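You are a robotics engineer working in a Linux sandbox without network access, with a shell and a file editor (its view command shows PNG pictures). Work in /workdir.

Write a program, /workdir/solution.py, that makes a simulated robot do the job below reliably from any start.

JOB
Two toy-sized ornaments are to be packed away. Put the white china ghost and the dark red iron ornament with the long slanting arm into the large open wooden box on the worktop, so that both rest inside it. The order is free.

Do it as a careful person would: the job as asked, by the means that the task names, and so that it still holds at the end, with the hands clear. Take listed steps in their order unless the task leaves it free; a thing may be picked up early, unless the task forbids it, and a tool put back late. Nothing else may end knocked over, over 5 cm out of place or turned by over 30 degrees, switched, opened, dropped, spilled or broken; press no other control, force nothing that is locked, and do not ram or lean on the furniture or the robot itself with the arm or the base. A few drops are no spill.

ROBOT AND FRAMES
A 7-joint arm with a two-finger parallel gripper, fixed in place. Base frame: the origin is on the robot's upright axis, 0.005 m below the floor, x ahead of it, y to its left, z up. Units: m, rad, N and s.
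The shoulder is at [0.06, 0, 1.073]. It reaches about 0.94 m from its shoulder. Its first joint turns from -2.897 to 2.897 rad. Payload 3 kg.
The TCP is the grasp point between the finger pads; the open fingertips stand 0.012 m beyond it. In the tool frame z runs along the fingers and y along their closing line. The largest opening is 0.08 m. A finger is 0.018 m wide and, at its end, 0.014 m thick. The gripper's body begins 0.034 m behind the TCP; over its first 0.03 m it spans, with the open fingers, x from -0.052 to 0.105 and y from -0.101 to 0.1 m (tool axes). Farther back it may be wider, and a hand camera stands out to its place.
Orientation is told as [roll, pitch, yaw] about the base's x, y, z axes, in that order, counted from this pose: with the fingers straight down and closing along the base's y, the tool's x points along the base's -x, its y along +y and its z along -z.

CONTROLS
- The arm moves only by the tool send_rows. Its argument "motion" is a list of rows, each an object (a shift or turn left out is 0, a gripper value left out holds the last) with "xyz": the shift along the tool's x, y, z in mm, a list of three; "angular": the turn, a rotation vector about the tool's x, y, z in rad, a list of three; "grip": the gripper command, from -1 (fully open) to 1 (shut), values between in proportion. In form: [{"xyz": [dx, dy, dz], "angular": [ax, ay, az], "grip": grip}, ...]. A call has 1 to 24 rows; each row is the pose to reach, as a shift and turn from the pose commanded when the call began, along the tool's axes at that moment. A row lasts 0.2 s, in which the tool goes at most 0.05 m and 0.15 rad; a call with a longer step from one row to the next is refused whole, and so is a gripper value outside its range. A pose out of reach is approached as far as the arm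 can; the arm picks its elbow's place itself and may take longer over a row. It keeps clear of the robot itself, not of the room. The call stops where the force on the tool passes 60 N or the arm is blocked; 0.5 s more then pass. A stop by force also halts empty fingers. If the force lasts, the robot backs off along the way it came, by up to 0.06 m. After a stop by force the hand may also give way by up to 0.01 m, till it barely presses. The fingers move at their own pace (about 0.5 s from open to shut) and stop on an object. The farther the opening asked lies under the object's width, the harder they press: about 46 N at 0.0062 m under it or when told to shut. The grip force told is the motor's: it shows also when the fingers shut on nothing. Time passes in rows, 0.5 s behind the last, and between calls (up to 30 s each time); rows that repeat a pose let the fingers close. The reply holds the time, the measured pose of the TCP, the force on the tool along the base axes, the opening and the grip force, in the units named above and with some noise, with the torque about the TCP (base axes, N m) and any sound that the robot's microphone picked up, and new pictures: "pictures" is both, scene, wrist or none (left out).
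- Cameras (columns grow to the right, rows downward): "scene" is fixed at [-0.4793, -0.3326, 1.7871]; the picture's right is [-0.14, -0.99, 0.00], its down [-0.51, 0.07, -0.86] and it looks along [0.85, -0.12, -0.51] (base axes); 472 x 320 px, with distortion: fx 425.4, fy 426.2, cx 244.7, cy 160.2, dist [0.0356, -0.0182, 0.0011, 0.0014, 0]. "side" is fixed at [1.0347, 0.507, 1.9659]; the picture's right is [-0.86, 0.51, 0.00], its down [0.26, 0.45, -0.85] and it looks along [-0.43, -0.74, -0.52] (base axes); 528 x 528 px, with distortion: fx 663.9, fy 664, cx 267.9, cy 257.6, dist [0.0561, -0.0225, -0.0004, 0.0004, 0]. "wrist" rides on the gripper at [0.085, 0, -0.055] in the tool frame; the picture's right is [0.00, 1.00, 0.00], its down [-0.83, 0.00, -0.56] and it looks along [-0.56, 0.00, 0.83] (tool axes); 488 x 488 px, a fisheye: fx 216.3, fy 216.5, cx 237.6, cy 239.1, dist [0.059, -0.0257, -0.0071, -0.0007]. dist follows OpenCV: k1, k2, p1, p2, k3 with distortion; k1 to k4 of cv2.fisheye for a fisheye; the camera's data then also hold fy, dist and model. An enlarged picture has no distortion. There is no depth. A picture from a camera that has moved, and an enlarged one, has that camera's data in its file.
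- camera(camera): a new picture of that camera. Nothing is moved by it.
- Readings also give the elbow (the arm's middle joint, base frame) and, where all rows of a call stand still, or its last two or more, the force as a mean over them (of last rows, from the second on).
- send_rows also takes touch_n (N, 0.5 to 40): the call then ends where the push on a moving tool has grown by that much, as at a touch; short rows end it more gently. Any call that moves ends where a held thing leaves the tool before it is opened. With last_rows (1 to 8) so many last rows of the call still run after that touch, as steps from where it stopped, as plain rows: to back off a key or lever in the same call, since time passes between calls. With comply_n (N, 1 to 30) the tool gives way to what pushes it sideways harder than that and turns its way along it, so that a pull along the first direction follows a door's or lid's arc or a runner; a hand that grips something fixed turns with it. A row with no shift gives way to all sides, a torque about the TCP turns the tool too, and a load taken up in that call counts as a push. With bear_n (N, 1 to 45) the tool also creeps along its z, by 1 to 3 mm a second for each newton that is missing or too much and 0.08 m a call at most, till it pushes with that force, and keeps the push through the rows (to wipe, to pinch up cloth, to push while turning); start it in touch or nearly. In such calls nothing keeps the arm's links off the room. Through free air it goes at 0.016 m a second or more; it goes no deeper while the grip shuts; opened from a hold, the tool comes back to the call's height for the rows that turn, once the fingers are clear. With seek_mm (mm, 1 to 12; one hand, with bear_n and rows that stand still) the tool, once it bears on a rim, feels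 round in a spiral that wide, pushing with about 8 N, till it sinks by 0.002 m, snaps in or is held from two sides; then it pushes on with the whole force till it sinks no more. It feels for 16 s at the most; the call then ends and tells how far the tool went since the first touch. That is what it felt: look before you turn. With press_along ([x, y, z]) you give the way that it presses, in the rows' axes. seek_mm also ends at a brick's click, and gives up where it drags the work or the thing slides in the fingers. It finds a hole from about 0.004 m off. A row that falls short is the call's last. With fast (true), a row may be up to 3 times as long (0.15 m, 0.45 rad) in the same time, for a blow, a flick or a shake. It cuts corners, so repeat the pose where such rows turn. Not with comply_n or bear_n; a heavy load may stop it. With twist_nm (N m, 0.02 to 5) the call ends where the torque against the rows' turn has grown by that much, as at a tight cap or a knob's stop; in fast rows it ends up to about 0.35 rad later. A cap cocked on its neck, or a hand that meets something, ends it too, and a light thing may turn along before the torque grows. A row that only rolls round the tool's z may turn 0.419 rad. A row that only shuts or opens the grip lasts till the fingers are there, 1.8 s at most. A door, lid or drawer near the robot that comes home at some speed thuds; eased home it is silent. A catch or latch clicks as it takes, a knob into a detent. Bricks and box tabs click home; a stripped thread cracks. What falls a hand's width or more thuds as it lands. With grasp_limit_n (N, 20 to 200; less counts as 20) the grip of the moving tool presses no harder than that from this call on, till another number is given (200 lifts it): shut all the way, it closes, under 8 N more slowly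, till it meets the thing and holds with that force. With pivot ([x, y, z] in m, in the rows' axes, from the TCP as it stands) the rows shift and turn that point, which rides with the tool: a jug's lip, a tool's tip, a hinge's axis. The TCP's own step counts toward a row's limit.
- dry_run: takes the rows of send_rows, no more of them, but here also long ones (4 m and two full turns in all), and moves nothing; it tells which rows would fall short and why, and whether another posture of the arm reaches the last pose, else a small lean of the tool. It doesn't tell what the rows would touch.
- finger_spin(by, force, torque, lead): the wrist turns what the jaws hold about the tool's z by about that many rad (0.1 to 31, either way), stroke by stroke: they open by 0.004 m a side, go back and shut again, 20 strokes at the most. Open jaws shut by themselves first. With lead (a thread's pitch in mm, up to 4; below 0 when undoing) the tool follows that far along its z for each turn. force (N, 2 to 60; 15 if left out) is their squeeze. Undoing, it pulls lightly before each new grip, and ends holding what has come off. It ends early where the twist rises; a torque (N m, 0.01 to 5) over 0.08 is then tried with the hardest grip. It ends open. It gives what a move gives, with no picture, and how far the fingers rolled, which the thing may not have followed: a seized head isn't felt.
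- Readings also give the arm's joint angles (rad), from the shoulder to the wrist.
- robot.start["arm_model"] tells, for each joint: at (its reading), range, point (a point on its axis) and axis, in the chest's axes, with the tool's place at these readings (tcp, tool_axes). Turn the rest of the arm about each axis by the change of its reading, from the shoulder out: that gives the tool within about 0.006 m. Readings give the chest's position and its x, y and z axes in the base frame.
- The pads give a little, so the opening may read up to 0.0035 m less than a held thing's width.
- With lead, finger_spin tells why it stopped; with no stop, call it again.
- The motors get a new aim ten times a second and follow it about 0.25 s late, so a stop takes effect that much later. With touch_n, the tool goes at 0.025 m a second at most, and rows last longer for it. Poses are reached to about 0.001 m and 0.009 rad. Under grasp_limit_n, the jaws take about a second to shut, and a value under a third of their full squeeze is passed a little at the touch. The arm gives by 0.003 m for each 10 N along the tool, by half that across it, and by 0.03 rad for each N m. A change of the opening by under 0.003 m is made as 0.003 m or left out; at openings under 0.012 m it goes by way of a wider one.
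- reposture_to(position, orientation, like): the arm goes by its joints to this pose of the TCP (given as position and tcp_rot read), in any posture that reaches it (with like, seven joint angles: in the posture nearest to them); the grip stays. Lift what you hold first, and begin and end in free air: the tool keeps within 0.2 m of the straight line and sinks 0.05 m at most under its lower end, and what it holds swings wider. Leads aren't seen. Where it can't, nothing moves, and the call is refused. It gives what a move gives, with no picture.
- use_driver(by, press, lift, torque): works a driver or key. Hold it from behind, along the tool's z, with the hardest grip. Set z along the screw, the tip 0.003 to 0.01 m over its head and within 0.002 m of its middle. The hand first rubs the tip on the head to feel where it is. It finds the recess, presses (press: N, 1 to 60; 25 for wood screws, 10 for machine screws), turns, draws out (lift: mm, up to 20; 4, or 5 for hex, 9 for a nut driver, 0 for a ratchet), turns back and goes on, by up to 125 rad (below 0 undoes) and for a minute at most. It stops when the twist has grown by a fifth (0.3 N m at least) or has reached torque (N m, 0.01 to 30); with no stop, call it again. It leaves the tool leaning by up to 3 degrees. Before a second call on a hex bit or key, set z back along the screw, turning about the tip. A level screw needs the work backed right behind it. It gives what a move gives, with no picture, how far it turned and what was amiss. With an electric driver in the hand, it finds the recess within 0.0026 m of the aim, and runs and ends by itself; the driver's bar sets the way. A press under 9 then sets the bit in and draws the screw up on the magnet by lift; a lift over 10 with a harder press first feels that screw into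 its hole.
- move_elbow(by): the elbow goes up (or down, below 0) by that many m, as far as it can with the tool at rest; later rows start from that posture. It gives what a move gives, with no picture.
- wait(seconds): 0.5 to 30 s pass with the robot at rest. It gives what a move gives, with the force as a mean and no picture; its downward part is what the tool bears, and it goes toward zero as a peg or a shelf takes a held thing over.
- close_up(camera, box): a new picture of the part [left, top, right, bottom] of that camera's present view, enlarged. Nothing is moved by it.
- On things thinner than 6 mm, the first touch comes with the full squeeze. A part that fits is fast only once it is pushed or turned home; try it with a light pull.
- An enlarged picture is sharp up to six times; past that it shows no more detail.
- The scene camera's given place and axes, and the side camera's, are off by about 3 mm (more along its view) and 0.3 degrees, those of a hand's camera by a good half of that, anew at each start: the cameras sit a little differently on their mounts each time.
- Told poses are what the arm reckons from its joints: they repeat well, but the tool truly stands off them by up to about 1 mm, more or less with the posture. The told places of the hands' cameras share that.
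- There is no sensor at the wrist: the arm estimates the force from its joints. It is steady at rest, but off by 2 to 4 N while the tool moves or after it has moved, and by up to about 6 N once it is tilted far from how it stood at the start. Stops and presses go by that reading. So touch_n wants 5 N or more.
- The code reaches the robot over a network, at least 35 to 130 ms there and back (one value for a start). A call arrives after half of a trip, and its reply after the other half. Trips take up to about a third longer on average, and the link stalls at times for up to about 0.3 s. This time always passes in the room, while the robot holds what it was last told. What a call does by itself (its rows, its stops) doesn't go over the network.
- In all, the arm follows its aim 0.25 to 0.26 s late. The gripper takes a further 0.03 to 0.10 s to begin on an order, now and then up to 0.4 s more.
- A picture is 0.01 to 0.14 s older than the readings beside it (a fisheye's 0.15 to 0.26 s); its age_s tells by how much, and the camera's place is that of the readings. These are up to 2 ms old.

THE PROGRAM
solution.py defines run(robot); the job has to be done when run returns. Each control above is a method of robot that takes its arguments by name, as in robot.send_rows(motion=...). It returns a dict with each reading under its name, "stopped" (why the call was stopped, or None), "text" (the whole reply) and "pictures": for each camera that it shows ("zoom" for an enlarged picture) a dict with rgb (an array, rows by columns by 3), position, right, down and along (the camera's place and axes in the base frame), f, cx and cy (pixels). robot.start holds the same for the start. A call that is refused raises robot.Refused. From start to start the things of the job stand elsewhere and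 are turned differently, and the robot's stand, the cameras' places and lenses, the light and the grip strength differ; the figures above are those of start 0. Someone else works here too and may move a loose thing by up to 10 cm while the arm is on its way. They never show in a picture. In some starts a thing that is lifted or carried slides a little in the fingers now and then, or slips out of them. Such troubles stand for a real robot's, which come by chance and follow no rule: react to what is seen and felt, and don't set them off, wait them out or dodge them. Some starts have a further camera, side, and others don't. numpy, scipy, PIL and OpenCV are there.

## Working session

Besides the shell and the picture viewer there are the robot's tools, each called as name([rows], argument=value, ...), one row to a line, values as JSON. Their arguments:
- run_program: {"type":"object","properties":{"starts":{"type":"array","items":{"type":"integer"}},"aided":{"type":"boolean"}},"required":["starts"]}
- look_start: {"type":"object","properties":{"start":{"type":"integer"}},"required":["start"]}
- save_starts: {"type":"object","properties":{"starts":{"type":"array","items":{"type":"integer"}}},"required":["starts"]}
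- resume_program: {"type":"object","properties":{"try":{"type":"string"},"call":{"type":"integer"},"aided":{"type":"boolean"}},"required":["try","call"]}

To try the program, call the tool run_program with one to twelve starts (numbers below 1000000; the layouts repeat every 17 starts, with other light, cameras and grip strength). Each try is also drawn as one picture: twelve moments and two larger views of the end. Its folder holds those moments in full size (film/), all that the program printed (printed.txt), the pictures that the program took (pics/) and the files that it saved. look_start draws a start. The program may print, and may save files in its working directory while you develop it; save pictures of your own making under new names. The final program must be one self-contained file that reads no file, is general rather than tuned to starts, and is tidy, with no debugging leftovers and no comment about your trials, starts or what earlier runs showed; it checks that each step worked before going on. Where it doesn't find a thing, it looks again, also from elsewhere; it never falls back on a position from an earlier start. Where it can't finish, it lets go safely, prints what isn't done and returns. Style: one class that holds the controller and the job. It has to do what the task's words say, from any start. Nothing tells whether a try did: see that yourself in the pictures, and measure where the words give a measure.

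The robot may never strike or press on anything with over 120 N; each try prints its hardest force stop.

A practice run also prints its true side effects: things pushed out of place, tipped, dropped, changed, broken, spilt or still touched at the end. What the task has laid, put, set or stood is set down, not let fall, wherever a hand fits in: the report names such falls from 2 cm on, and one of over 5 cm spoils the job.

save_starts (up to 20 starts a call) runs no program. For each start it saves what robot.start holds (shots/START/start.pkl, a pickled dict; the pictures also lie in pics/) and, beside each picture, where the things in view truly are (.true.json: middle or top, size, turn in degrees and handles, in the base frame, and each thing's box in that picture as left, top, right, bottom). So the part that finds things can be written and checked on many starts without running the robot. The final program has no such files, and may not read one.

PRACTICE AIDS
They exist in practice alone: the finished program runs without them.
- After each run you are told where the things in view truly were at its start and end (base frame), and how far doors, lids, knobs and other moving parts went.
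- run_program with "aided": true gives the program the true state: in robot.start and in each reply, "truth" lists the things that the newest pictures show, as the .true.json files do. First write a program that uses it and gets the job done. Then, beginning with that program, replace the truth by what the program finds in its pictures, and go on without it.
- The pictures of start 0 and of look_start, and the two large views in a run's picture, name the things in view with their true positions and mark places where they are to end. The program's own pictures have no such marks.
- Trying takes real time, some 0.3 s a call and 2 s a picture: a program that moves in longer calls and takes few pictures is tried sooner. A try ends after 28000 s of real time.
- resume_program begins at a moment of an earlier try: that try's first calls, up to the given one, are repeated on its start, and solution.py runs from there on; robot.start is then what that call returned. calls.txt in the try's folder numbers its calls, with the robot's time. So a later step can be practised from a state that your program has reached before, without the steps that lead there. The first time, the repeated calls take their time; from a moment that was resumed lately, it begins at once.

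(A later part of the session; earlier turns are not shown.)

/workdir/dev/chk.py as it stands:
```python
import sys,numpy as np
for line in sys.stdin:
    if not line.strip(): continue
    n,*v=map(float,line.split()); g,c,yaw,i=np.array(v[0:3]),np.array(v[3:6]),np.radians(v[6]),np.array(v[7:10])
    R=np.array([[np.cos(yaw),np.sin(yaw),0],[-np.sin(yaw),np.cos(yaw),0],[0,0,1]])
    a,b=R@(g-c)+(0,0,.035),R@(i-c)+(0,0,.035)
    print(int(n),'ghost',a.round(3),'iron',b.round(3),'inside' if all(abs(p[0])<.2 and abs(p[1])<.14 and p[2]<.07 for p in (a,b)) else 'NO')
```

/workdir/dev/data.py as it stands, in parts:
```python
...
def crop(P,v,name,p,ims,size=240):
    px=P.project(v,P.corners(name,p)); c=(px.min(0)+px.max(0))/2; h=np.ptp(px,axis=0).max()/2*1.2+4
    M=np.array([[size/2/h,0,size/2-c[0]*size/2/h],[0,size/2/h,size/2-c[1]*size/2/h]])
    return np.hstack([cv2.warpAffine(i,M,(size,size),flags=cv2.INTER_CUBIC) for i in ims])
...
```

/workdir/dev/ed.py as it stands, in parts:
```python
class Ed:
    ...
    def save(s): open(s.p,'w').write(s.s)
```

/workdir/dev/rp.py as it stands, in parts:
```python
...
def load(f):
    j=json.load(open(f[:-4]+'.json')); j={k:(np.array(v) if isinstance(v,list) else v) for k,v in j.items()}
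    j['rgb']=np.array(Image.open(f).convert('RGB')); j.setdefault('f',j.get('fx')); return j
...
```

View /workdir/runs/026_start315/film.png

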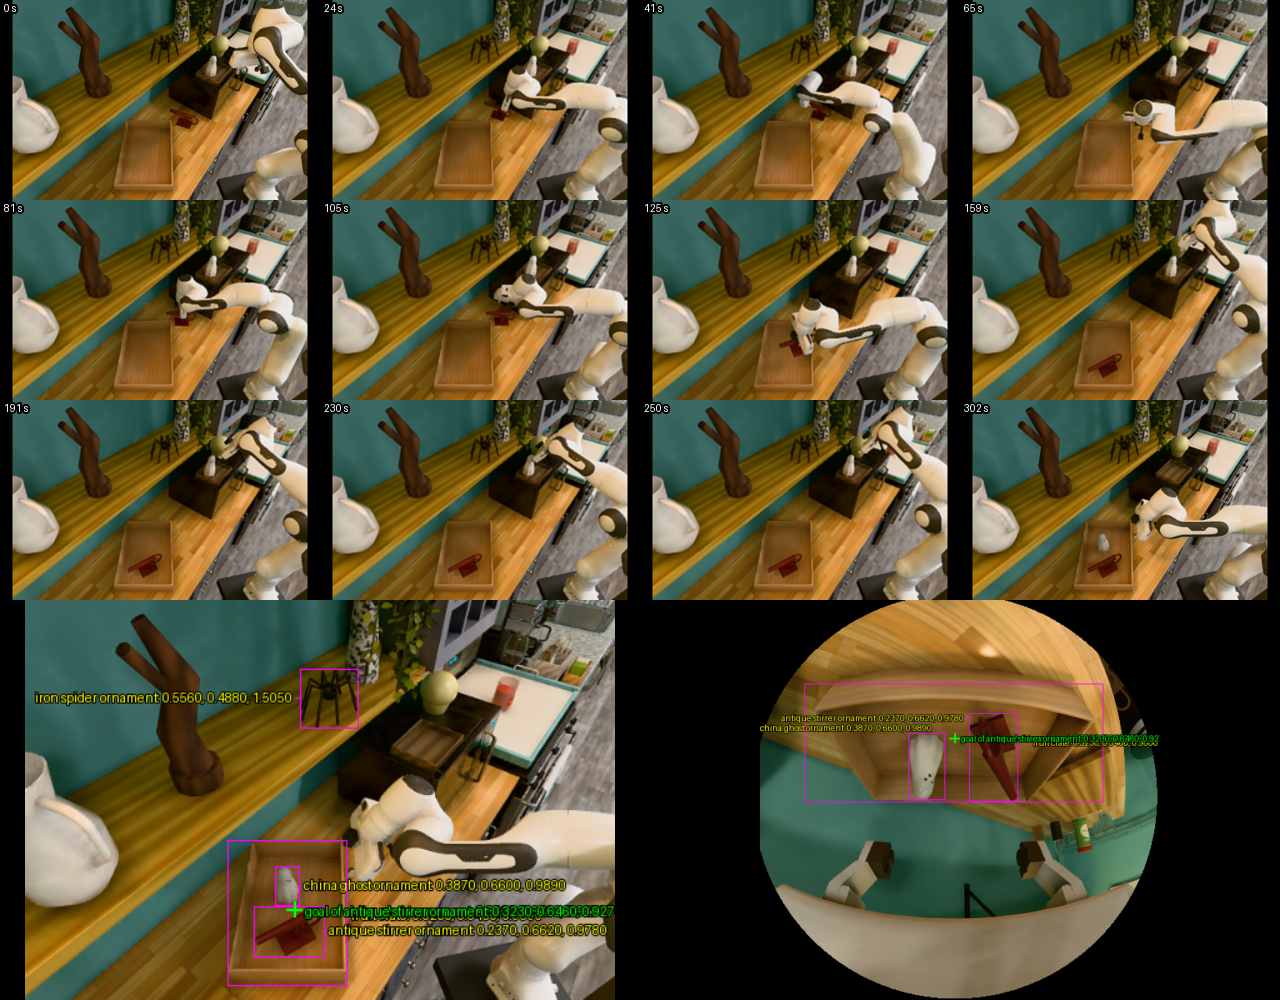

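View /workdir/runs/026_start311/film.png

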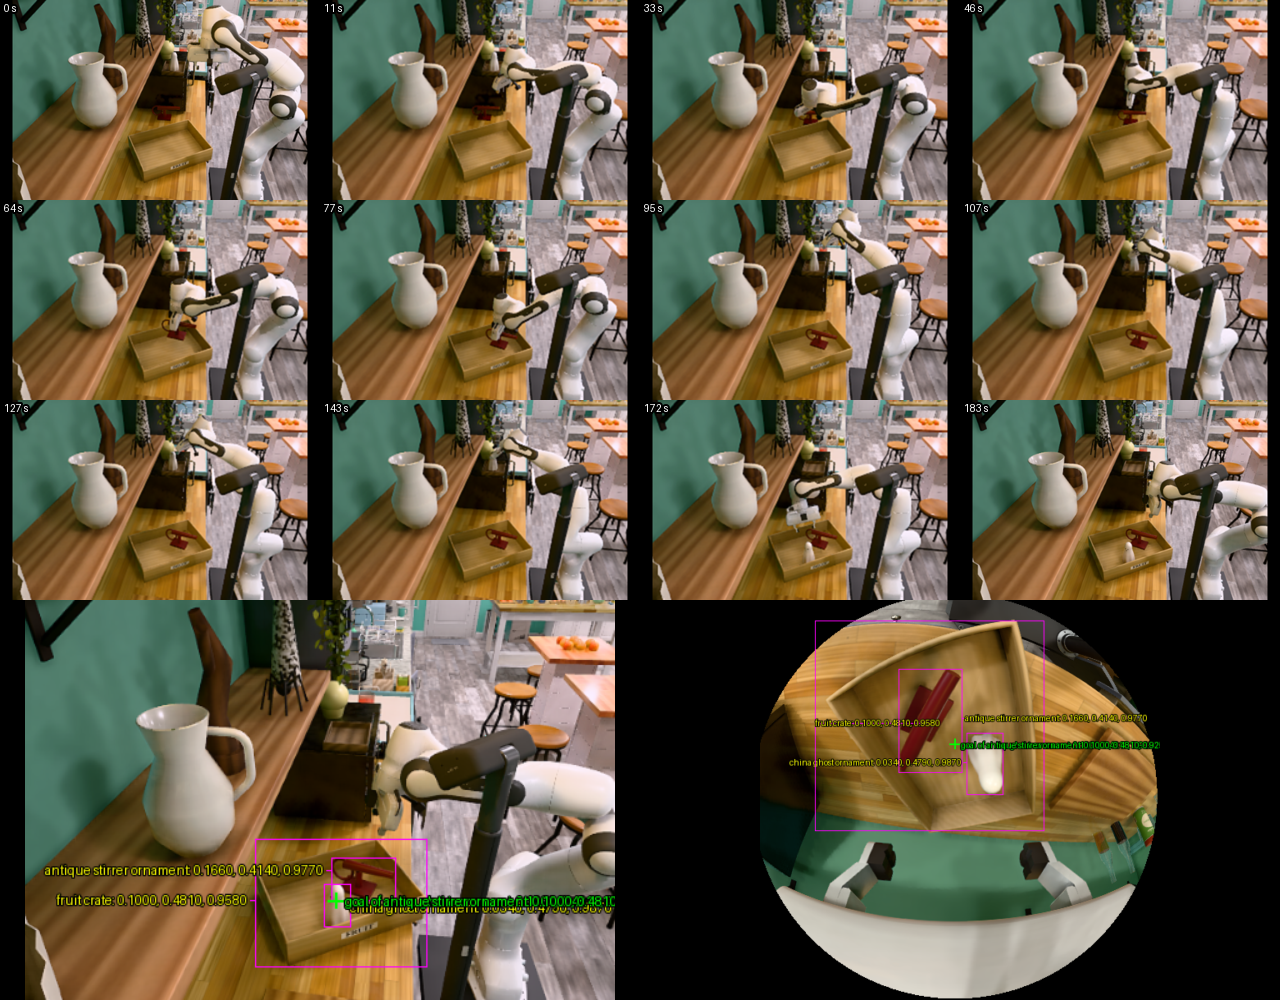

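View /workdir/runs/026_start316/film.png

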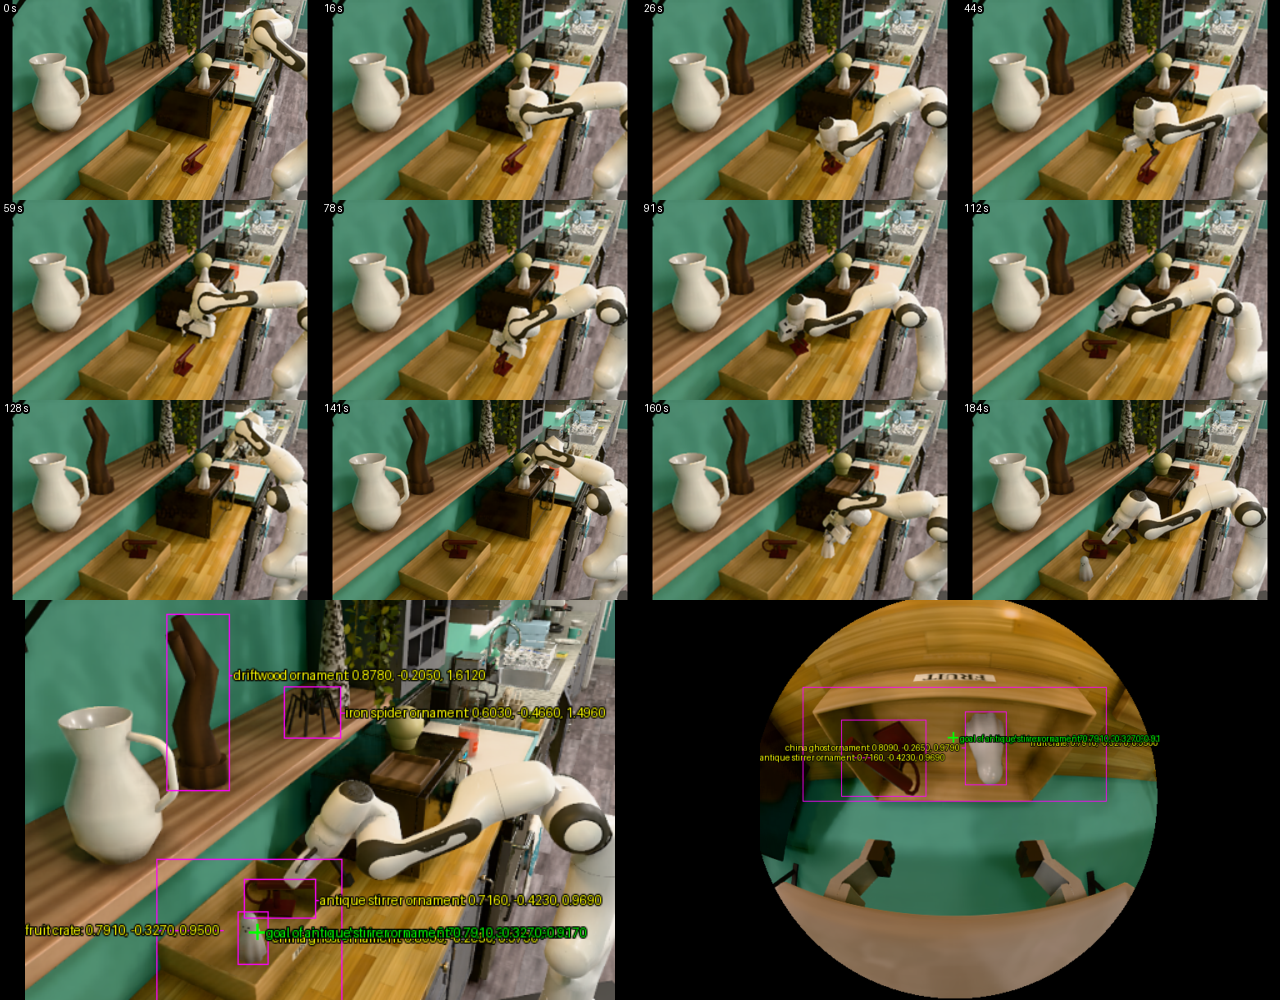

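run_program(starts=[320,321,322,323,324,325,326,327,328,329])

```text
start 320: the program ran to its end; ended at 116 s after 75 calls; force stops 0; side effects: none; picture: runs/027_start320/film.png
truly, at the start (base frame, m): china ghost ornament middle [0.653, 0.317, 1.28], turned -59.0 degrees; fruit crate middle [0.348, 0.734, 0.954], turned 152.0 degrees; antique stirrer ornament middle [0.424, 0.313, 0.963], turned -28.0 degrees; iron spider ornament middle [0.536, 0.601, 1.499], turned 47.0 degrees
truly, at the end (base frame, m): china ghost ornament middle [0.31, 0.778, 0.983], turned -14.0 degrees; fruit crate middle [0.348, 0.734, 0.954], turned 152.0 degrees; antique stirrer ornament middle [0.428, 0.68, 0.972], turned 1.0 degrees; iron spider ornament middle [0.536, 0.601, 1.499], turned 47.0 degrees
truly, parts that move: microwave door turns from 0 (shut) to 100 (open) degrees: 0 at the start, 0 to 0 on the way, 0 at the end; cutlery chest top drawer slides from 0 (shut) to 360 (open) mm: 0 at the start, 0 to 0 on the way, 0 at the end; microwave turntable turns from 0 (shut) to 360 (open) degrees: 0 at the start, 0 to 0 on the way, -0 at the end; cutlery chest second drawer slides from 0 (shut) to 360 (open) mm: 0 at the start, 0 to 0 on the way, 0 at the end
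Both ornaments rest in the box.

start 321: the program ran to its end; ended at 133 s after 88 calls; force stops 0; side effects: none; picture: runs/027_start321/film.png
truly, at the start (base frame, m): china ghost ornament middle [0.648, 0.245, 1.277], turned 159.0 degrees; fruit crate middle [0.186, 0.701, 0.951], turned -145.0 degrees; antique stirrer ornament middle [0.459, 0.322, 0.961], turned 109.0 degrees; little wooden tray middle [0.654, 0.215, 1.221], turned -42.0 degrees; iron spider ornament middle [0.508, 0.547, 1.497], turned 48.0 degrees; birch cone ornament middle [0.684, 0.443, 1.631], turned 48.0 degrees
truly, at the end (base frame, m): china ghost ornament middle [0.076, 0.693, 0.98], turned -93.0 degrees; fruit crate middle [0.186, 0.701, 0.951], turned -145.0 degrees; antique stirrer ornament middle [0.282, 0.77, 0.97], turned -161.0 degrees; driftwood ornament middle [0.263, 0.836, 1.613], turned 48.0 degrees; iron spider ornament middle [0.508, 0.547, 1.497], turned 48.0 degrees
truly, parts that move: cutlery chest top drawer slides from 0 (shut) to 360 (open) mm: 0 at the start, 0 to 0 on the way, 0 at the end; microwave door turns from 0 (shut) to 100 (open) degrees: 0 at the start, 0 to 0 on the way, 0 at the end; cutlery chest second drawer slides from 0 (shut) to 360 (open) mm: 44.1 at the start, 44.1 to 44.1 on the way, 44.1 at the end; baking cupboard right drawer slides from 0 (shut) to 360 (open) mm: 0 at the start, 0 to 0 on the way, 0 at the end; microwave turntable turns from 0 (shut) to 360 (open) degrees: -0 at the start, -0 to -0 on the way, -0 at the end; microwave timer dial turns from 0 (shut) to 240 (open) degrees: 0 at the start, 0 to 0 on the way, 0 at the end
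Setback: the ghost is not where the hand expected it.
Both ornaments rest in the box.

start 322: the program ran to its end; ended at 141 s after 95 calls; force stops 0; side effects: none; picture: runs/027_start322/film.png
truly, at the start (base frame, m): china ghost ornament middle [0.573, -0.311, 1.281], turned -144.0 degrees; fruit crate middle [0.751, 0.338, 0.955], turned 175.0 degrees; antique stirrer ornament middle [0.576, 0.096, 0.964], turned 68.0 degrees; iron spider ornament middle [0.761, 0.015, 1.5], turned -3.0 degrees
truly, at the end (base frame, m): china ghost ornament middle [0.868, 0.328, 0.984], turned -82.0 degrees; fruit crate middle [0.751, 0.338, 0.955], turned 175.0 degrees; antique stirrer ornament middle [0.666, 0.349, 0.973], turned 38.0 degrees; driftwood ornament middle [0.831, 0.387, 1.617], turned -3.0 degrees
truly, parts that move: cutlery chest top drawer slides from 0 (shut) to 360 (open) mm: 0 at the start, 0 to 0 on the way, 0 at the end; microwave door turns from 0 (shut) to 100 (open) degrees: 0 at the start, 0 to 0 on the way, 0 at the end; cutlery chest second drawer slides from 0 (shut) to 360 (open) mm: 0 at the start, 0 to 0 on the way, 0 at the end; microwave turntable turns from 0 (shut) to 360 (open) degrees: 0 at the start, 0 to 0 on the way, 0 at the end
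Setback: the ghost is not where the hand expected it.
Both ornaments rest in the box.

start 323: the program ran to its end; ended at 120 s after 82 calls; force stops 0; side effects: none; picture: runs/027_start323/film.png
truly, at the start (base frame, m): china ghost ornament middle [0.15, -0.729, 1.286], turned -160.0 degrees; fruit crate middle [0.643, -0.44, 0.96], turned -44.0 degrees; antique stirrer ornament middle [0.426, -0.643, 0.969], turned -174.0 degrees
truly, at the end (base frame, m): china ghost ornament middle [0.701, -0.543, 0.989], turned -117.0 degrees; fruit crate middle [0.643, -0.44, 0.96], turned -44.0 degrees; antique stirrer ornament middle [0.574, -0.388, 0.978], turned -69.0 degrees; iron spider ornament middle [0.522, -0.63, 1.505], turned -48.0 degrees; driftwood ornament middle [0.836, -0.419, 1.622], turned -48.0 degrees
truly, parts that move: microwave door turns from 0 (shut) to 100 (open) degrees: 0 at the start, 0 to 0 on the way, 0 at the end; cutlery chest top drawer slides from 0 (shut) to 360 (open) mm: 57.8 at the start, 57.8 to 57.8 on the way, 57.8 at the end; cutlery chest second drawer slides from 0 (shut) to 360 (open) mm: 0 at the start, 0 to 0 on the way, 0 at the end; baking cupboard right drawer slides from 0 (shut) to 360 (open) mm: 53.6 at the start, 53.6 to 53.6 on the way, 53.6 at the end; microwave turntable turns from 0 (shut) to 360 (open) degrees: 0 at the start, 0 to 0 on the way, 0 at the end; microwave timer dial turns from 0 (shut) to 240 (open) degrees: 0 at the start, 0 to 0 on the way, 0 at the end
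Both ornaments rest in the box.

start 324: the program ran to its end; ended at 321 s after 222 calls; force stops 0; side effects: none; picture: runs/027_start324/film.png
truly, at the start (base frame, m): china ghost ornament middle [0.54, -0.421, 1.281], turned -66.0 degrees; fruit crate middle [0.545, 0.155, 0.955], turned -69.0 degrees; antique stirrer ornament middle [0.58, -0.195, 0.964], turned -86.0 degrees
truly, at the end (base frame, m): china ghost ornament middle [0.63, 0.09, 0.984], turned 9.0 degrees; fruit crate middle [0.545, 0.155, 0.955], turned -69.0 degrees; antique stirrer ornament middle [0.511, 0.235, 0.973], turned -51.0 degrees; iron spider ornament middle [0.696, -0.066, 1.5], turned 4.0 degrees; little wooden tray middle [0.569, -0.405, 1.225], turned -86.0 degrees; cutlery chest top drawer middle [0.498, -0.109, 0.765], slid to 0.0 (shut 0.0, open 0.36)
truly, parts that move: microwave door turns from 0 (shut) to 100 (open) degrees: 0 at the start, 0 to 0 on the way, 0 at the end; cutlery chest top drawer slides from 0 (shut) to 360 (open) mm: 0 at the start, 0 to 0 on the way, 0 at the end; cutlery chest second drawer slides from 0 (shut) to 360 (open) mm: 0 at the start, 0 to 0 on the way, 0 at the end; baking cupboard right drawer slides from 0 (shut) to 360 (open) mm: 0 at the start, 0 to 0 on the way, 0 at the end; microwave turntable turns from 0 (shut) to 360 (open) degrees: 0 at the start, 0 to 0 on the way, 0 at the end; microwave timer dial turns from 0 (shut) to 240 (open) degrees: 0 at the start, 0 to 0 on the way, 0 at the end
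Setback: the iron slipped out of the fingers.
Setback: the iron slipped out of the fingers.
Setback: the iron slipped out of the fingers.
Setback: the iron slipped out of the fingers.
Setback: the iron slipped out of the fingers.
Setback: the iron slipped out of the fingers.
The iron fell on the way and should be checked for damage.
Both ornaments rest in the box.

start 325: the program ran to its end; ended at 180 s after 125 calls; force stops 0; side effects: none; picture: runs/027_start325/film.png
truly, at the start (base frame, m): china ghost ornament middle [0.692, 0.179, 1.28], turned -58.0 degrees; fruit crate middle [0.353, 0.636, 0.954], turned 111.0 degrees; antique stirrer ornament middle [0.608, 0.403, 0.963], turned -55.0 degrees; little wooden tray middle [0.665, 0.167, 1.224], turned -46.0 degrees; iron spider ornament middle [0.541, 0.508, 1.499], turned 44.0 degrees; birch cone ornament middle [0.71, 0.393, 1.634], turned 44.0 degrees
truly, at the end (base frame, m): china ghost ornament middle [0.355, 0.729, 0.983], turned 32.0 degrees; fruit crate middle [0.353, 0.636, 0.954], turned 111.0 degrees; antique stirrer ornament middle [0.383, 0.554, 0.972], turned -115.0 degrees; iron spider ornament middle [0.541, 0.508, 1.499], turned 44.0 degrees
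truly, parts that move: microwave door turns from 0 (shut) to 100 (open) degrees: 0 at the start, 0 to 0 on the way, 0 at the end; cutlery chest top drawer slides from 0 (shut) to 360 (open) mm: 0 at the start, 0 to 0 on the way, 0 at the end; cutlery chest second drawer slides from 0 (shut) to 360 (open) mm: 0 at the start, 0 to 0 on the way, 0 at the end; microwave turntable turns from 0 (shut) to 360 (open) degrees: 0 at the start, 0 to 0 on the way, 0 at the end
Setback: the iron is no longer where it was.
Setback: the iron slipped out of the fingers.
The iron fell on the way and should be checked for damage.
Both ornaments rest in the box.

start 326: the program ran to its end; ended at 134 s after 90 calls; force stops 0; side effects: none; picture: runs/027_start326/film.png
truly, at the start (base frame, m): china ghost ornament middle [0.518, 0.319, 1.286], turned 93.0 degrees; fruit crate middle [0.251, 0.67, 0.96], turned -36.0 degrees; antique stirrer ornament middle [0.236, 0.297, 0.969], turned 118.0 degrees; iron spider ornament middle [0.34, 0.608, 1.505], turned 51.0 degrees; little wooden tray middle [0.505, 0.285, 1.23], turned -39.0 degrees; birch cone ornament middle [0.522, 0.515, 1.64], turned 51.0 degrees
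truly, at the end (base frame, m): china ghost ornament middle [0.178, 0.77, 0.989], turned 167.0 degrees; fruit crate middle [0.251, 0.67, 0.96], turned -36.0 degrees; antique stirrer ornament middle [0.304, 0.594, 0.978], turned -86.0 degrees; iron spider ornament middle [0.34, 0.608, 1.505], turned 51.0 degrees; little wooden tray middle [0.505, 0.285, 1.23], turned -39.0 degrees; cutlery chest top drawer middle [0.239, 0.432, 0.771], slid to 0.0 (shut 0.0, open 0.36)
truly, parts that move: microwave door turns from 0 (shut) to 100 (open) degrees: 0 at the start, 0 to 0 on the way, 0 at the end; cutlery chest top drawer slides from 0 (shut) to 360 (open) mm: 0 at the start, 0 to 0 on the way, 0 at the end; cutlery chest second drawer slides from 0 (shut) to 360 (open) mm: 0 at the start, 0 to 0 on the way, 0 at the end; microwave turntable turns from 0 (shut) to 360 (open) degrees: 0 at the start, 0 to 0 on the way, 0 at the end; baking cupboard right drawer slides from 0 (shut) to 360 (open) mm: 55 at the start, 55 to 55 on the way, 55 at the end
Setback: the iron is no longer where it was.
Both ornaments rest in the box.

start 327: the program ran to its end; ended at 111 s after 75 calls; force stops 0; side effects: none; picture: runs/027_start327/film.png
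truly, at the start (base frame, m): china ghost ornament middle [0.724, -0.185, 1.282], turned -5.0 degrees; fruit crate middle [0.663, 0.388, 0.956], turned 22.0 degrees; antique stirrer ornament middle [0.591, 0.054, 0.965], turned -116.0 degrees
truly, at the end (base frame, m): china ghost ornament middle [0.788, 0.411, 0.985], turned 40.0 degrees; fruit crate middle [0.663, 0.388, 0.956], turned 22.0 degrees; antique stirrer ornament middle [0.576, 0.356, 0.974], turned -131.0 degrees
truly, parts that move: microwave door turns from 0 (shut) to 100 (open) degrees: 0 at the start, 0 to 0 on the way, 0 at the end; cutlery chest top drawer slides from 0 (shut) to 360 (open) mm: 0 at the start, 0 to 0 on the way, 0 at the end; cutlery chest second drawer slides from 0 (shut) to 360 (open) mm: 0 at the start, 0 to 0 on the way, 0 at the end; baking cupboard right drawer slides from 0 (shut) to 360 (open) mm: 64 at the start, 64 to 64 on the way, 64 at the end; microwave turntable turns from 0 (shut) to 360 (open) degrees: 0 at the start, 0 to 0 on the way, 0 at the end
Both ornaments rest in the box.

start 328: the program ran to its end; ended at 124 s after 79 calls; force stops 0; side effects: none; picture: runs/027_start328/film.png
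truly, at the start (base frame, m): china ghost ornament middle [0.648, 0.491, 1.284], turned 177.0 degrees; fruit crate middle [0.1, 0.481, 0.958], turned -61.0 degrees; antique stirrer ornament middle [0.449, 0.536, 0.968], turned -2.0 degrees; driftwood ornament middle [-0.048, 0.722, 1.62], turned 87.0 degrees; china pitcher middle [-0.309, 0.663, 1.571], turned 107.0 degrees
truly, at the end (base frame, m): china ghost ornament middle [0.006, 0.534, 0.987], turned -48.0 degrees; fruit crate middle [0.1, 0.481, 0.958], turned -61.0 degrees; antique stirrer ornament middle [0.139, 0.443, 0.977], turned -79.0 degrees; iron spider ornament middle [0.325, 0.654, 1.504], turned 87.0 degrees
truly, parts that move: cutlery chest top drawer slides from 0 (shut) to 360 (open) mm: 0 at the start, 0 to 0 on the way, 0 at the end; baking cupboard right drawer slides from 0 (shut) to 360 (open) mm: 0 at the start, 0 to 0 on the way, 0 at the end; microwave door turns from 0 (shut) to 100 (open) degrees: 0 at the start, 0 to 0 on the way, 0 at the end; cutlery chest second drawer slides from 0 (shut) to 360 (open) mm: 41.2 at the start, 41.2 to 41.2 on the way, 41.2 at the end; pan cupboard drawer slides from 0 (shut) to 360 (open) mm: 0 at the start, 0 to 0 on the way, 0 at the end; microwave turntable turns from 0 (shut) to 360 (open) degrees: 0 at the start, 0 to 0 on the way, 0 at the end
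Setback: no clear way for the arm.
Both ornaments rest in the box.

start 329: the program ran to its end; ended at 119 s after 80 calls; force stops 0; side effects: none; picture: runs/027_start329/film.png
truly, at the start (base frame, m): china ghost ornament middle [0.645, 0.233, 1.272], turned -23.0 degrees; fruit crate middle [0.166, 0.565, 0.946], turned 175.0 degrees; antique stirrer ornament middle [0.511, 0.355, 0.955], turned -55.0 degrees; iron spider ornament middle [0.489, 0.519, 1.491], turned 49.0 degrees
truly, at the end (base frame, m): china ghost ornament middle [0.085, 0.63, 0.975], turned 67.0 degrees; fruit crate middle [0.166, 0.565, 0.946], turned 175.0 degrees; antique stirrer ornament middle [0.292, 0.551, 0.964], turned 19.0 degrees; iron spider ornament middle [0.489, 0.519, 1.491], turned 49.0 degrees
truly, parts that move: microwave door turns from 0 (shut) to 100 (open) degrees: 0 at the start, 0 to 0 on the way, 0 at the end; cutlery chest top drawer slides from 0 (shut) to 360 (open) mm: 0 at the start, 0 to 0 on the way, 0 at the end; cutlery chest second drawer slides from 0 (shut) to 360 (open) mm: 0 at the start, 0 to 0 on the way, 0 at the end; baking cupboard right drawer slides from 0 (shut) to 360 (open) mm: 0 at the start, 0 to 0 on the way, 0 at the end; microwave turntable turns from 0 (shut) to 360 (open) degrees: 0 at the start, 0 to 0 on the way, 0 at the end
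Both ornaments rest in the box.
```

```bash
cd /workdir && python3 dev/chk.py <<'EOF'
320 0.31 0.778 0.983 0.348 0.734 0.954 152 0.428 0.68 0.972
321 0.076 0.693 0.98 0.186 0.701 0.951 -145 0.282 0.77 0.97
322 0.868 0.328 0.984 0.751 0.338 0.955 175 0.666 0.349 0.973
323 0.701 -0.543 0.989 0.643 -0.44 0.96 -44 0.574 -0.388 0.978
324 0.63 0.09 0.984 0.545 0.155 0.955 -69 0.511 0.235 0.973
325 0.355 0.729 0.983 0.353 0.636 0.954 111 0.383 0.554 0.972
326 0.178 0.77 0.989 0.251 0.67 0.96 -36 0.304 0.594 0.978
327 0.788 0.411 0.985 0.663 0.388 0.956 22 0.576 0.356 0.974
328 0.006 0.534 0.987 0.1 0.481 0.958 -61 0.139 0.443 0.977
329 0.085 0.63 0.975 0.166 0.565 0.946 175 0.292 0.551 0.964
EOF
cmp solution.py runs/027_start329/solution.py && echo same; grep -nE "open\(|imread|imwrite|pickle|truth|np\.load|np\.save" solution.py; cat runs/027_start324/calls.txt | awk '{printf "%s:%s:%s  ", $1,$2,$4}'; echo; ls runs/027_start324/pics | grep png | tr '\n' ' '
```

```text
320 ghost [ 0.054 -0.021  0.064] iron [-0.096  0.01   0.053] inside
321 ghost [ 0.095 -0.057  0.064] iron [-0.118 -0.001  0.054] inside
322 ghost [-0.117 -0.     0.064] iron [ 0.086 -0.004  0.053] inside
323 ghost [ 0.113 -0.034  0.064] iron [-0.086 -0.011  0.053] inside
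324 ghost [0.091 0.056 0.064] iron [-0.087 -0.003  0.053] inside
325 ghost [ 0.086 -0.035  0.064] iron [-0.087  0.001  0.053] inside
326 ghost [-0.118  0.038  0.064] iron [ 0.088 -0.03   0.053] inside
327 ghost [ 0.125 -0.026  0.064] iron [-0.093  0.003  0.053] inside
328 ghost [-0.092 -0.057  0.064] iron [0.052 0.016 0.054] inside
329 ghost [ 0.086 -0.058  0.064] iron [-0.127  0.003  0.053] inside
same
1:4.5:reposture_to  2:6.0:reposture_to  3:7.3:reposture_to  4:8.6:reposture_to  5:9.7:wait  6:9.8:camera  7:11.9:reposture_to  8:13.2:reposture_to  9:14.3:reposture_to  10:15.4:wait  11:15.5:camera  12:18.7:reposture_to  13:20.2:reposture_to  14:21.4:reposture_to  15:22.4:wait  16:22.5:camera  17:25.3:send_rows  18:26.4:wait  19:26.5:camera  20:29.5:send_rows  21:30.6:wait  22:30.7:camera  23:32.6:send_rows  24:33.6:send_rows  25:35.2:send_rows  26:37.2:reposture_to  27:37.3:camera  28:38.8:send_rows  29:41.0:send_rows  30:42.9:reposture_to  31:44.2:reposture_to  32:45.5:reposture_to  33:47.2:reposture_to  34:49.0:reposture_to  35:50.0:wait  36:50.1:camera  37:53.6:reposture_to  38:54.8:reposture_to  39:56.0:reposture_to  40:57.1:wait  41:57.2:camera  42:60.0:send_rows  43:61.1:wait  44:61.2:camera  45:64.2:send_rows  46:65.3:wait  47:65.4:camera  48:67.3:send_rows  49:68.5:send_rows  50:70.0:send_rows  51:70.1:camera  52:71.4:send_rows  53:74.7:send_rows  54:76.4:reposture_to  55:77.9:reposture_to  56:79.6:reposture_to  57:81.2:reposture_to  58:82.9:reposture_to  59:84.3:reposture_to  60:85.8:reposture_to  61:87.3:reposture_to  62:88.4:wait  63:88.5:camera  64:92.0:reposture_to  65:93.5:reposture_to  66:94.8:reposture_to  67:95.9:wait  68:96.0:camera  69:98.8:send_rows  70:99.9:wait  71:100.0:camera  72:103.0:send_rows  73:104.1:wait  74:104.2:camera  75:106.1:send_rows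  76:107.3:send_rows  77:108.8:send_rows  78:108.8:camera  79:110.2:send_rows  80:113.2:send_rows  81:115.0:reposture_to  82:116.5:reposture_to  83:117.8:reposture_to  84:119.1:reposture_to  85:120.5:reposture_to  86:122.0:reposture_to  87:123.1:wait  88:123.2:camera  89:126.3:reposture_to  90:127.3:reposture_to  91:128.2:reposture_to  92:129.3:wait  93:129.4:camera  94:132.2:send_rows  95:133.2:wait  96:133.3:camera  97:136.3:send_rows  98:137.3:wait  99:137.4:camera  100:139.3:send_rows  101:140.4:send_rows  102:141.8:send_rows  103:141.9:camera  104:143.3:send_rows  105:147.8:send_rows  106:149.5:reposture_to  107:151.0:reposture_to  108:152.5:reposture_to  109:154.0:reposture_to  110:155.6:reposture_to  111:157.2:reposture_to  112:158.3:wait  113:158.3:camera  114:161.4:reposture_to  115:162.3:reposture_to  116:163.4:reposture_to  117:164.5:wait  118:164.6:camera  119:167.5:send_rows  120:168.6:wait  121:168.7:camera  122:171.5:send_rows  123:172.5:wait  124:172.6:camera  125:174.5:send_rows  126:175.7:send_rows  127:177.4:send_rows  128:177.4:camera  129:178.8:send_rows  130:181.8:send_rows  131:183.7:reposture_to  132:185.4:reposture_to  133:186.4:reposture_to  134:188.2:reposture_to  135:189.3:wait  136:189.4:camera  137:193.1:reposture_to  138:194.7:reposture_to  139:195.9:reposture_to  140:197.0:wait  141:197.1:camera  142:199.9:send_rows  143:201.0:wait  144:201.1:camera  145:204.1:send_rows  146:205.2:wait  147:205.3:camera  148:207.1:send_rows  149:208.3:send_rows  150:209.6:send_rows  151:209.7:camera  152:211.1:send_rows  153:214.1:send_rows  154:216.1:reposture_to  155:217.4:reposture_to  156:218.7:reposture_to  157:219.9:reposture_to  158:221.0:wait  159:221.1:camera  160:224.8:reposture_to  161:226.1:reposture_to  162:227.5:reposture_to  163:228.6:wait  164:228.7:camera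  165:231.7:send_rows  166:232.8:wait  167:232.9:camera  168:235.8:send_rows  169:236.8:wait  170:236.9:camera  171:238.8:send_rows  172:240.0:send_rows  173:241.6:send_rows  174:243.6:reposture_to  175:245.8:reposture_to  176:247.1:reposture_to  177:248.2:wait  178:248.3:camera  179:253.4:send_rows  180:256.2:send_rows  181:257.4:send_rows  182:258.4:send_rows  183:260.6:send_rows  184:261.7:wait  185:261.8:camera  186:264.3:send_rows  187:266.6:reposture_to  188:268.3:reposture_to  189:270.0:reposture_to  190:271.1:wait  191:271.1:camera  192:276.1:reposture_to  193:277.1:reposture_to  194:278.0:reposture_to  195:279.1:wait  196:279.1:camera  197:282.2:send_rows  198:283.3:wait  199:283.4:camera  200:286.6:send_rows  201:287.7:wait  202:287.8:camera  203:290.1:send_rows  204:291.1:send_rows  205:292.7:send_rows  206:295.5:reposture_to  207:297.1:reposture_to  208:299.3:reposture_to  209:300.4:wait  210:300.5:camera  211:305.9:send_rows  212:309.6:send_rows  213:311.1:send_rows  214:312.1:send_rows  215:314.2:send_rows  216:315.3:wait  217:315.4:camera  218:317.4:reposture_to  219:318.4:reposture_to  220:319.4:reposture_to  221:320.5:wait  222:320.6:camera  
000_scene.png 000_side.png 000_wrist.png 007_wrist.png 013_wrist.png 019_wrist.png 023_wrist.png 027_wrist.png 033_wrist.png 044_wrist.png 050_wrist.png 054_wrist.png 058_wrist.png 062_wrist.png 077_wrist.png 083_wrist.png 087_wrist.png 091_wrist.png 095_wrist.png 108_wrist.png 113_wrist.png 117_wrist.png 120_wrist.png 125_wrist.png 137_wrist.png 142_wrist.png 146_wrist.png 149_wrist.png 154_wrist.png 163_wrist.png 168_wrist.png 172_wrist.png 175_wrist.png 179_wrist.png 188_wrist.png 194_wrist.png 197_wrist.png 201_wrist.png 209_wrist.png 217_wrist.png 224_wrist.png 229_wrist.png 233_wrist.png 236_wrist.png 245_wrist.png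 253_wrist.png 258_wrist.png 
```

View /workdir/runs/027_start324/film.png

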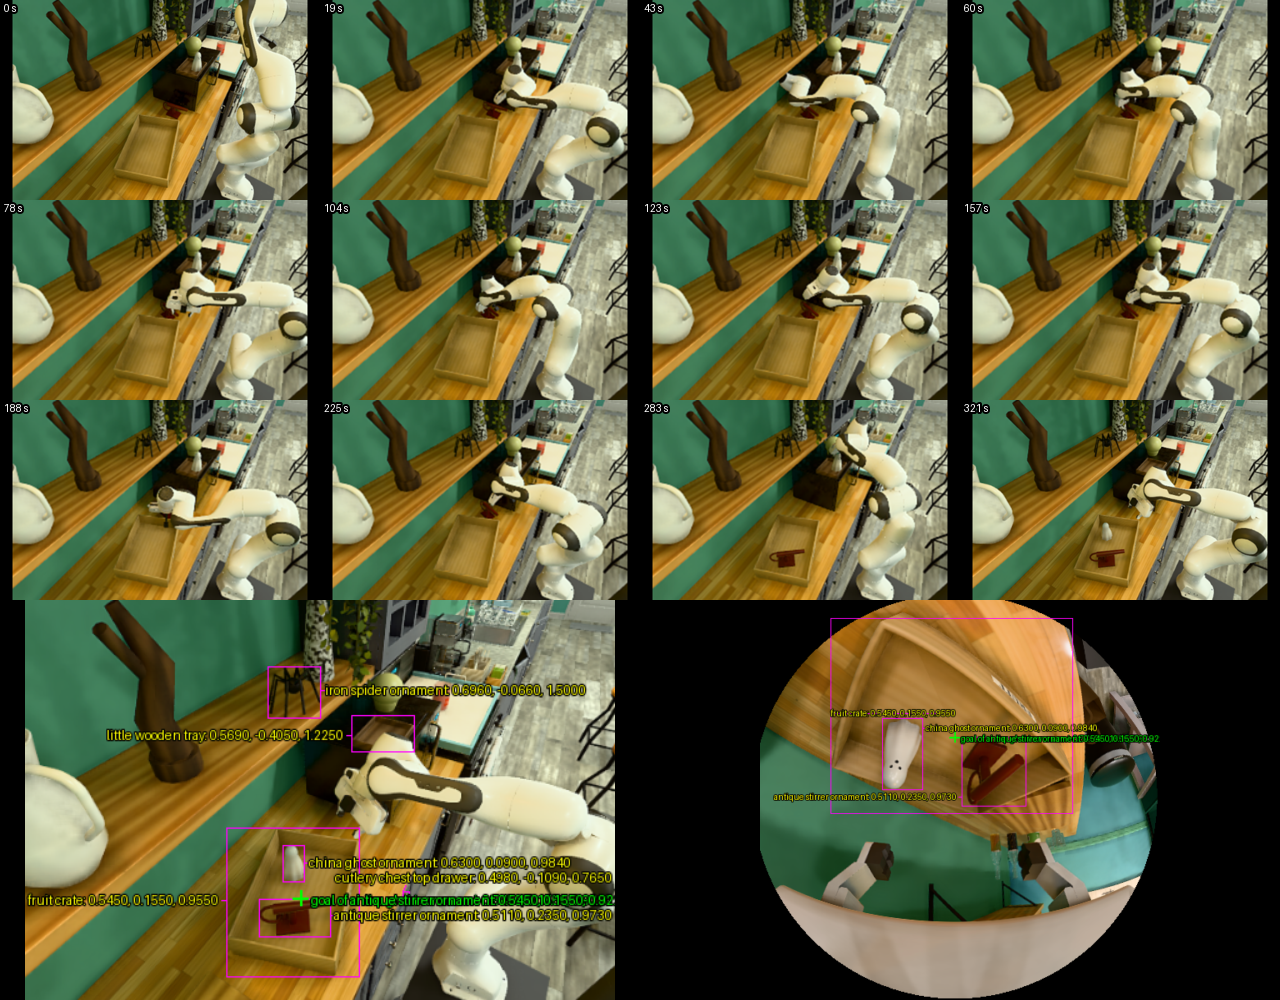

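View /workdir/runs/027_start325/film.png

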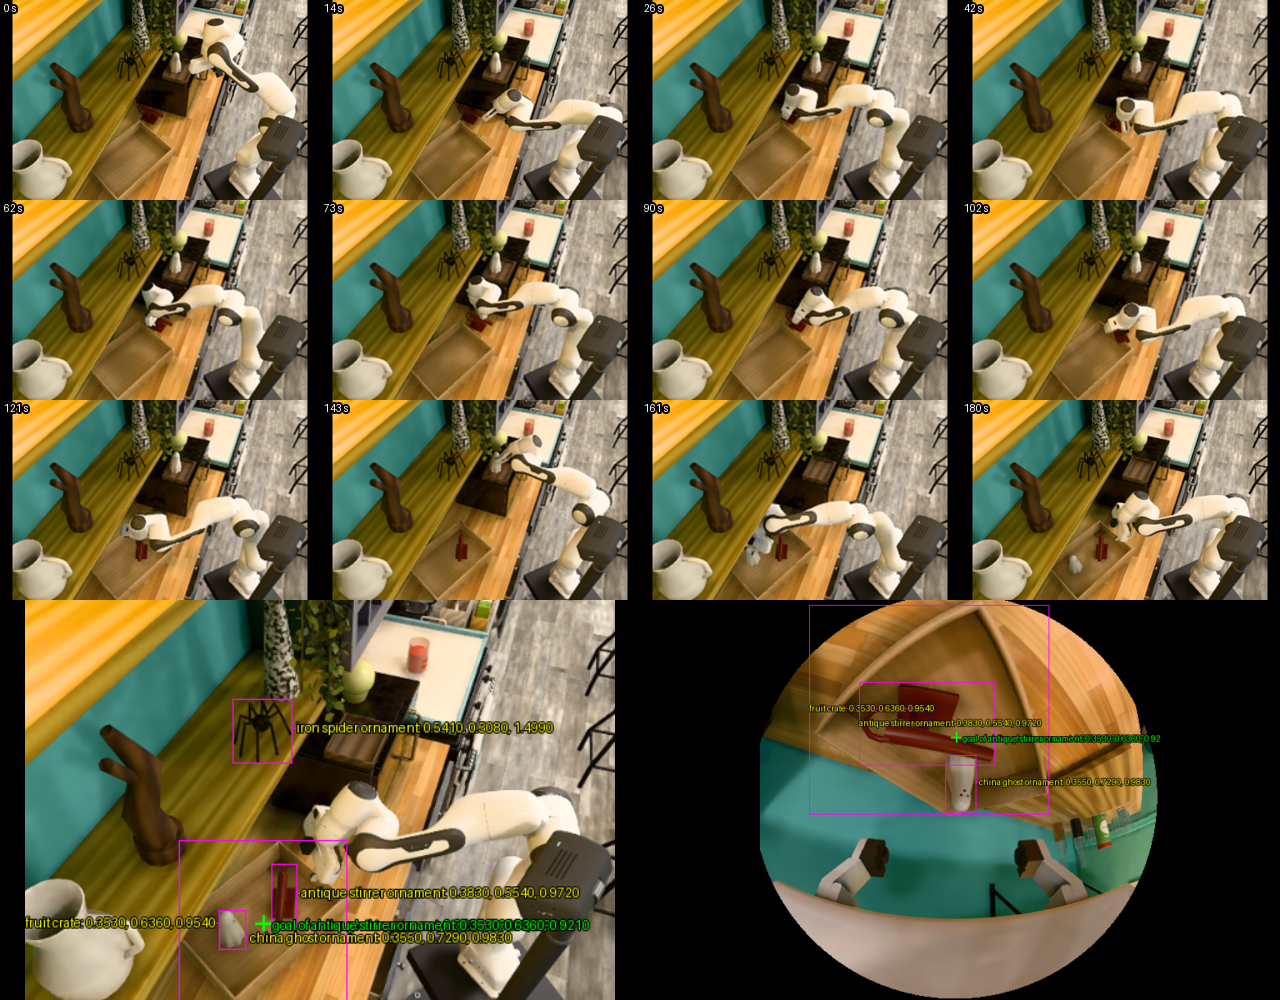

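```bash
cd /workdir && python3 - <<'EOF'
from PIL import Image, ImageDraw
import json, numpy as np
d='runs/027_start324/pics/'
pairs=[('027','033'),('058','062'),('091','095'),('120','125'),('149','154'),('175','179'),('201','209')]
W=330
im=Image.new('RGB',(W*4,W*4))
for k,(a,b) in enumerate(pairs):
    for j,n in enumerate((a,b)):
        p=Image.open(d+n+'_wrist.png').convert('RGB').crop((70,70,420,420)).resize((W,W))
        p=Image.fromarray((255*(np.array(p)/255.)**0.7).astype(np.uint8))
        ImageDraw.Draw(p).text((4,4),f'{k+1} '+n,fill=(255,255,0))
        im.paste(p,((k%2*2+j)*W,(k//2)*W))
        J=json.load(open(d+n+'_wrist.json'))
        r,dn,al=[np.array(J[x]) for x in('right','down','along')]
        z=-0.56*dn+0.83*al; x=-0.83*dn-0.56*al
        tcp=np.array(J['position'])-0.085*x+0.055*z
        print(k+1,n,'tcp',tcp.round(3),'z',z.round(2),'y',r.round(2))
im.save('dev/slips324.png')
EOF
```

```text
1 027 tcp [ 0.568 -0.197  0.996] z [-0.25 -0.43 -0.87] y [-0.09  0.9  -0.42]
1 033 tcp [ 0.608 -0.151  1.095] z [-0.24 -0.43 -0.87] y [-0.08  0.9  -0.42]
2 058 tcp [ 0.604 -0.152  0.994] z [-0.06  0.   -1.  ] y [-0.32 -0.95  0.01]
2 062 tcp [ 0.604 -0.152  1.038] z [-0.06  0.   -1.  ] y [-0.32 -0.95  0.01]
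3 091 tcp [ 0.61  -0.154  0.995] z [-0.01 -0.04 -1.  ] y [ 0.33  0.94 -0.04]
3 095 tcp [ 0.61  -0.154  1.04 ] z [-0.01 -0.04 -1.  ] y [ 0.32  0.95 -0.04]
4 120 tcp [ 0.606 -0.153  0.993] z [ 0.19 -0.   -0.98] y [-0.35 -0.94 -0.06]
4 125 tcp [ 0.605 -0.154  1.036] z [ 0.19 -0.   -0.98] y [-0.35 -0.94 -0.06]
5 149 tcp [ 0.611 -0.153  0.997] z [ 0.06 -0.01 -1.  ] y [0.35 0.94 0.01]
5 154 tcp [ 0.611 -0.154  1.042] z [ 0.05 -0.01 -1.  ] y [0.35 0.94 0.01]
6 175 tcp [ 0.617 -0.16   0.995] z [ 0.05 -0.01 -1.  ] y [0.34 0.94 0.  ]
6 179 tcp [ 0.618 -0.159  1.036] z [ 0.05 -0.01 -1.  ] y [0.34 0.94 0.  ]
7 201 tcp [ 0.617 -0.161  0.997] z [-0.01 -0.05 -1.  ] y [ 0.35  0.94 -0.05]
7 209 tcp [0.52  0.241 1.115] z [ 0.06 -0.03 -1.  ] y [-0.64  0.77 -0.06]
```

View /workdir/dev/slips324.png

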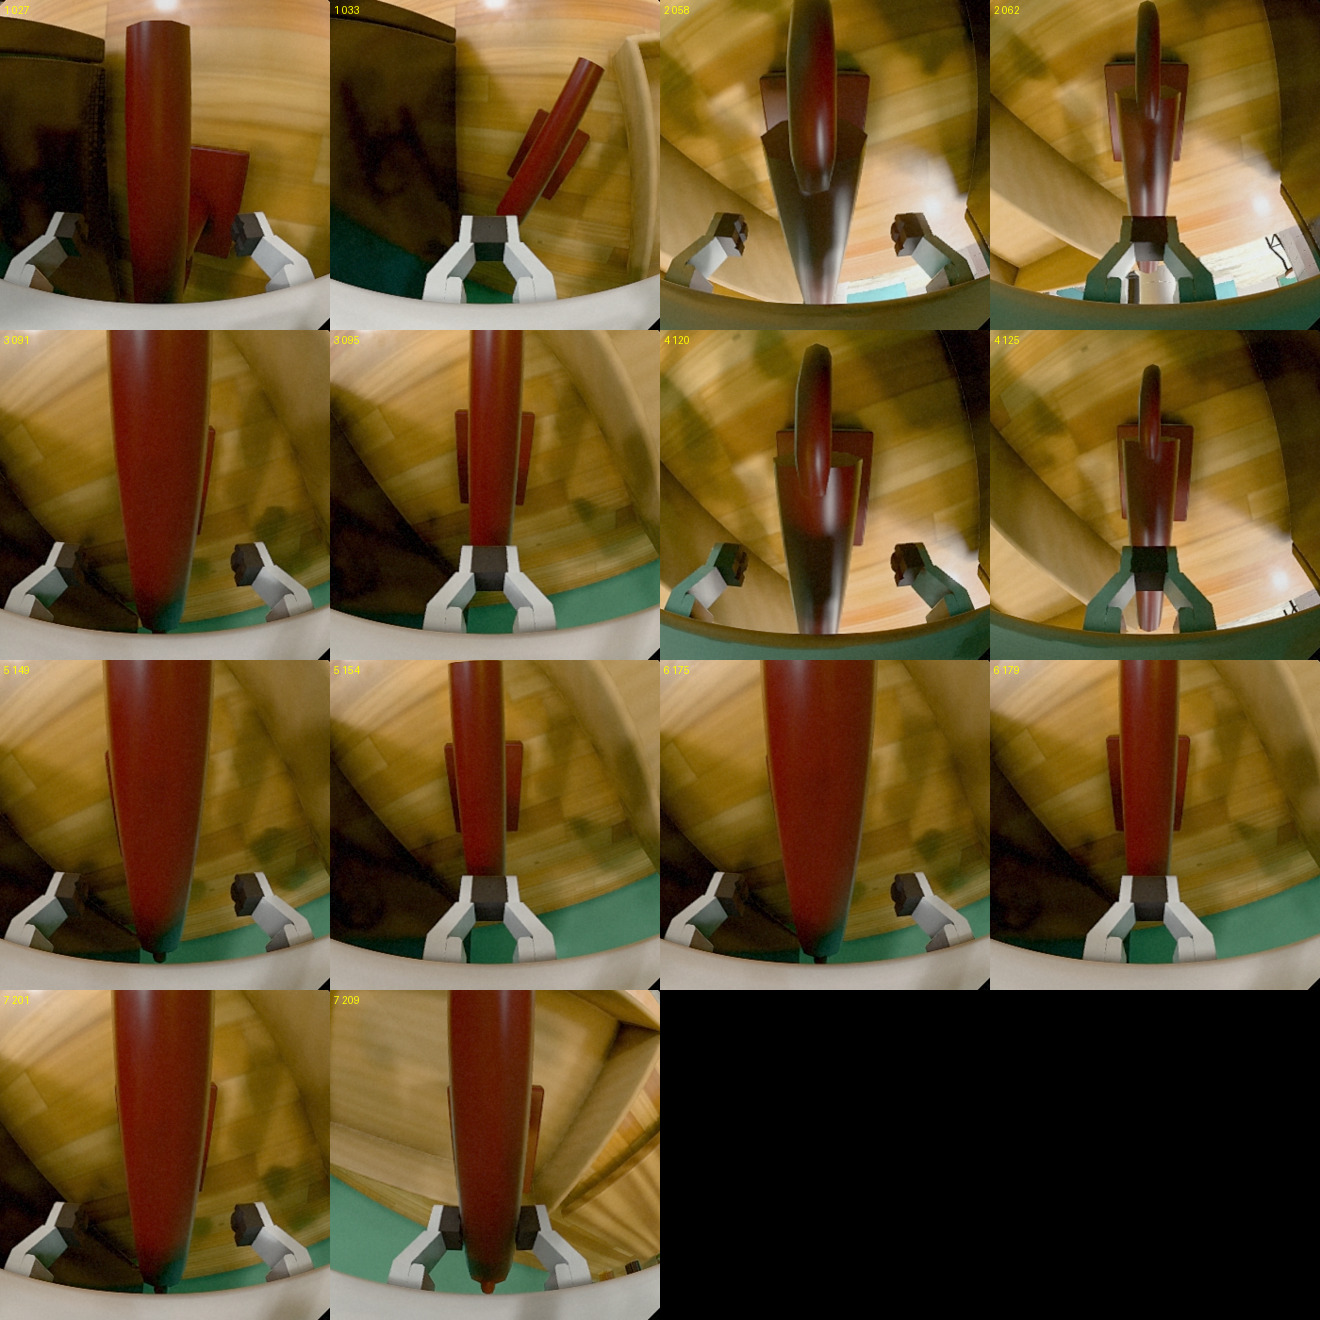

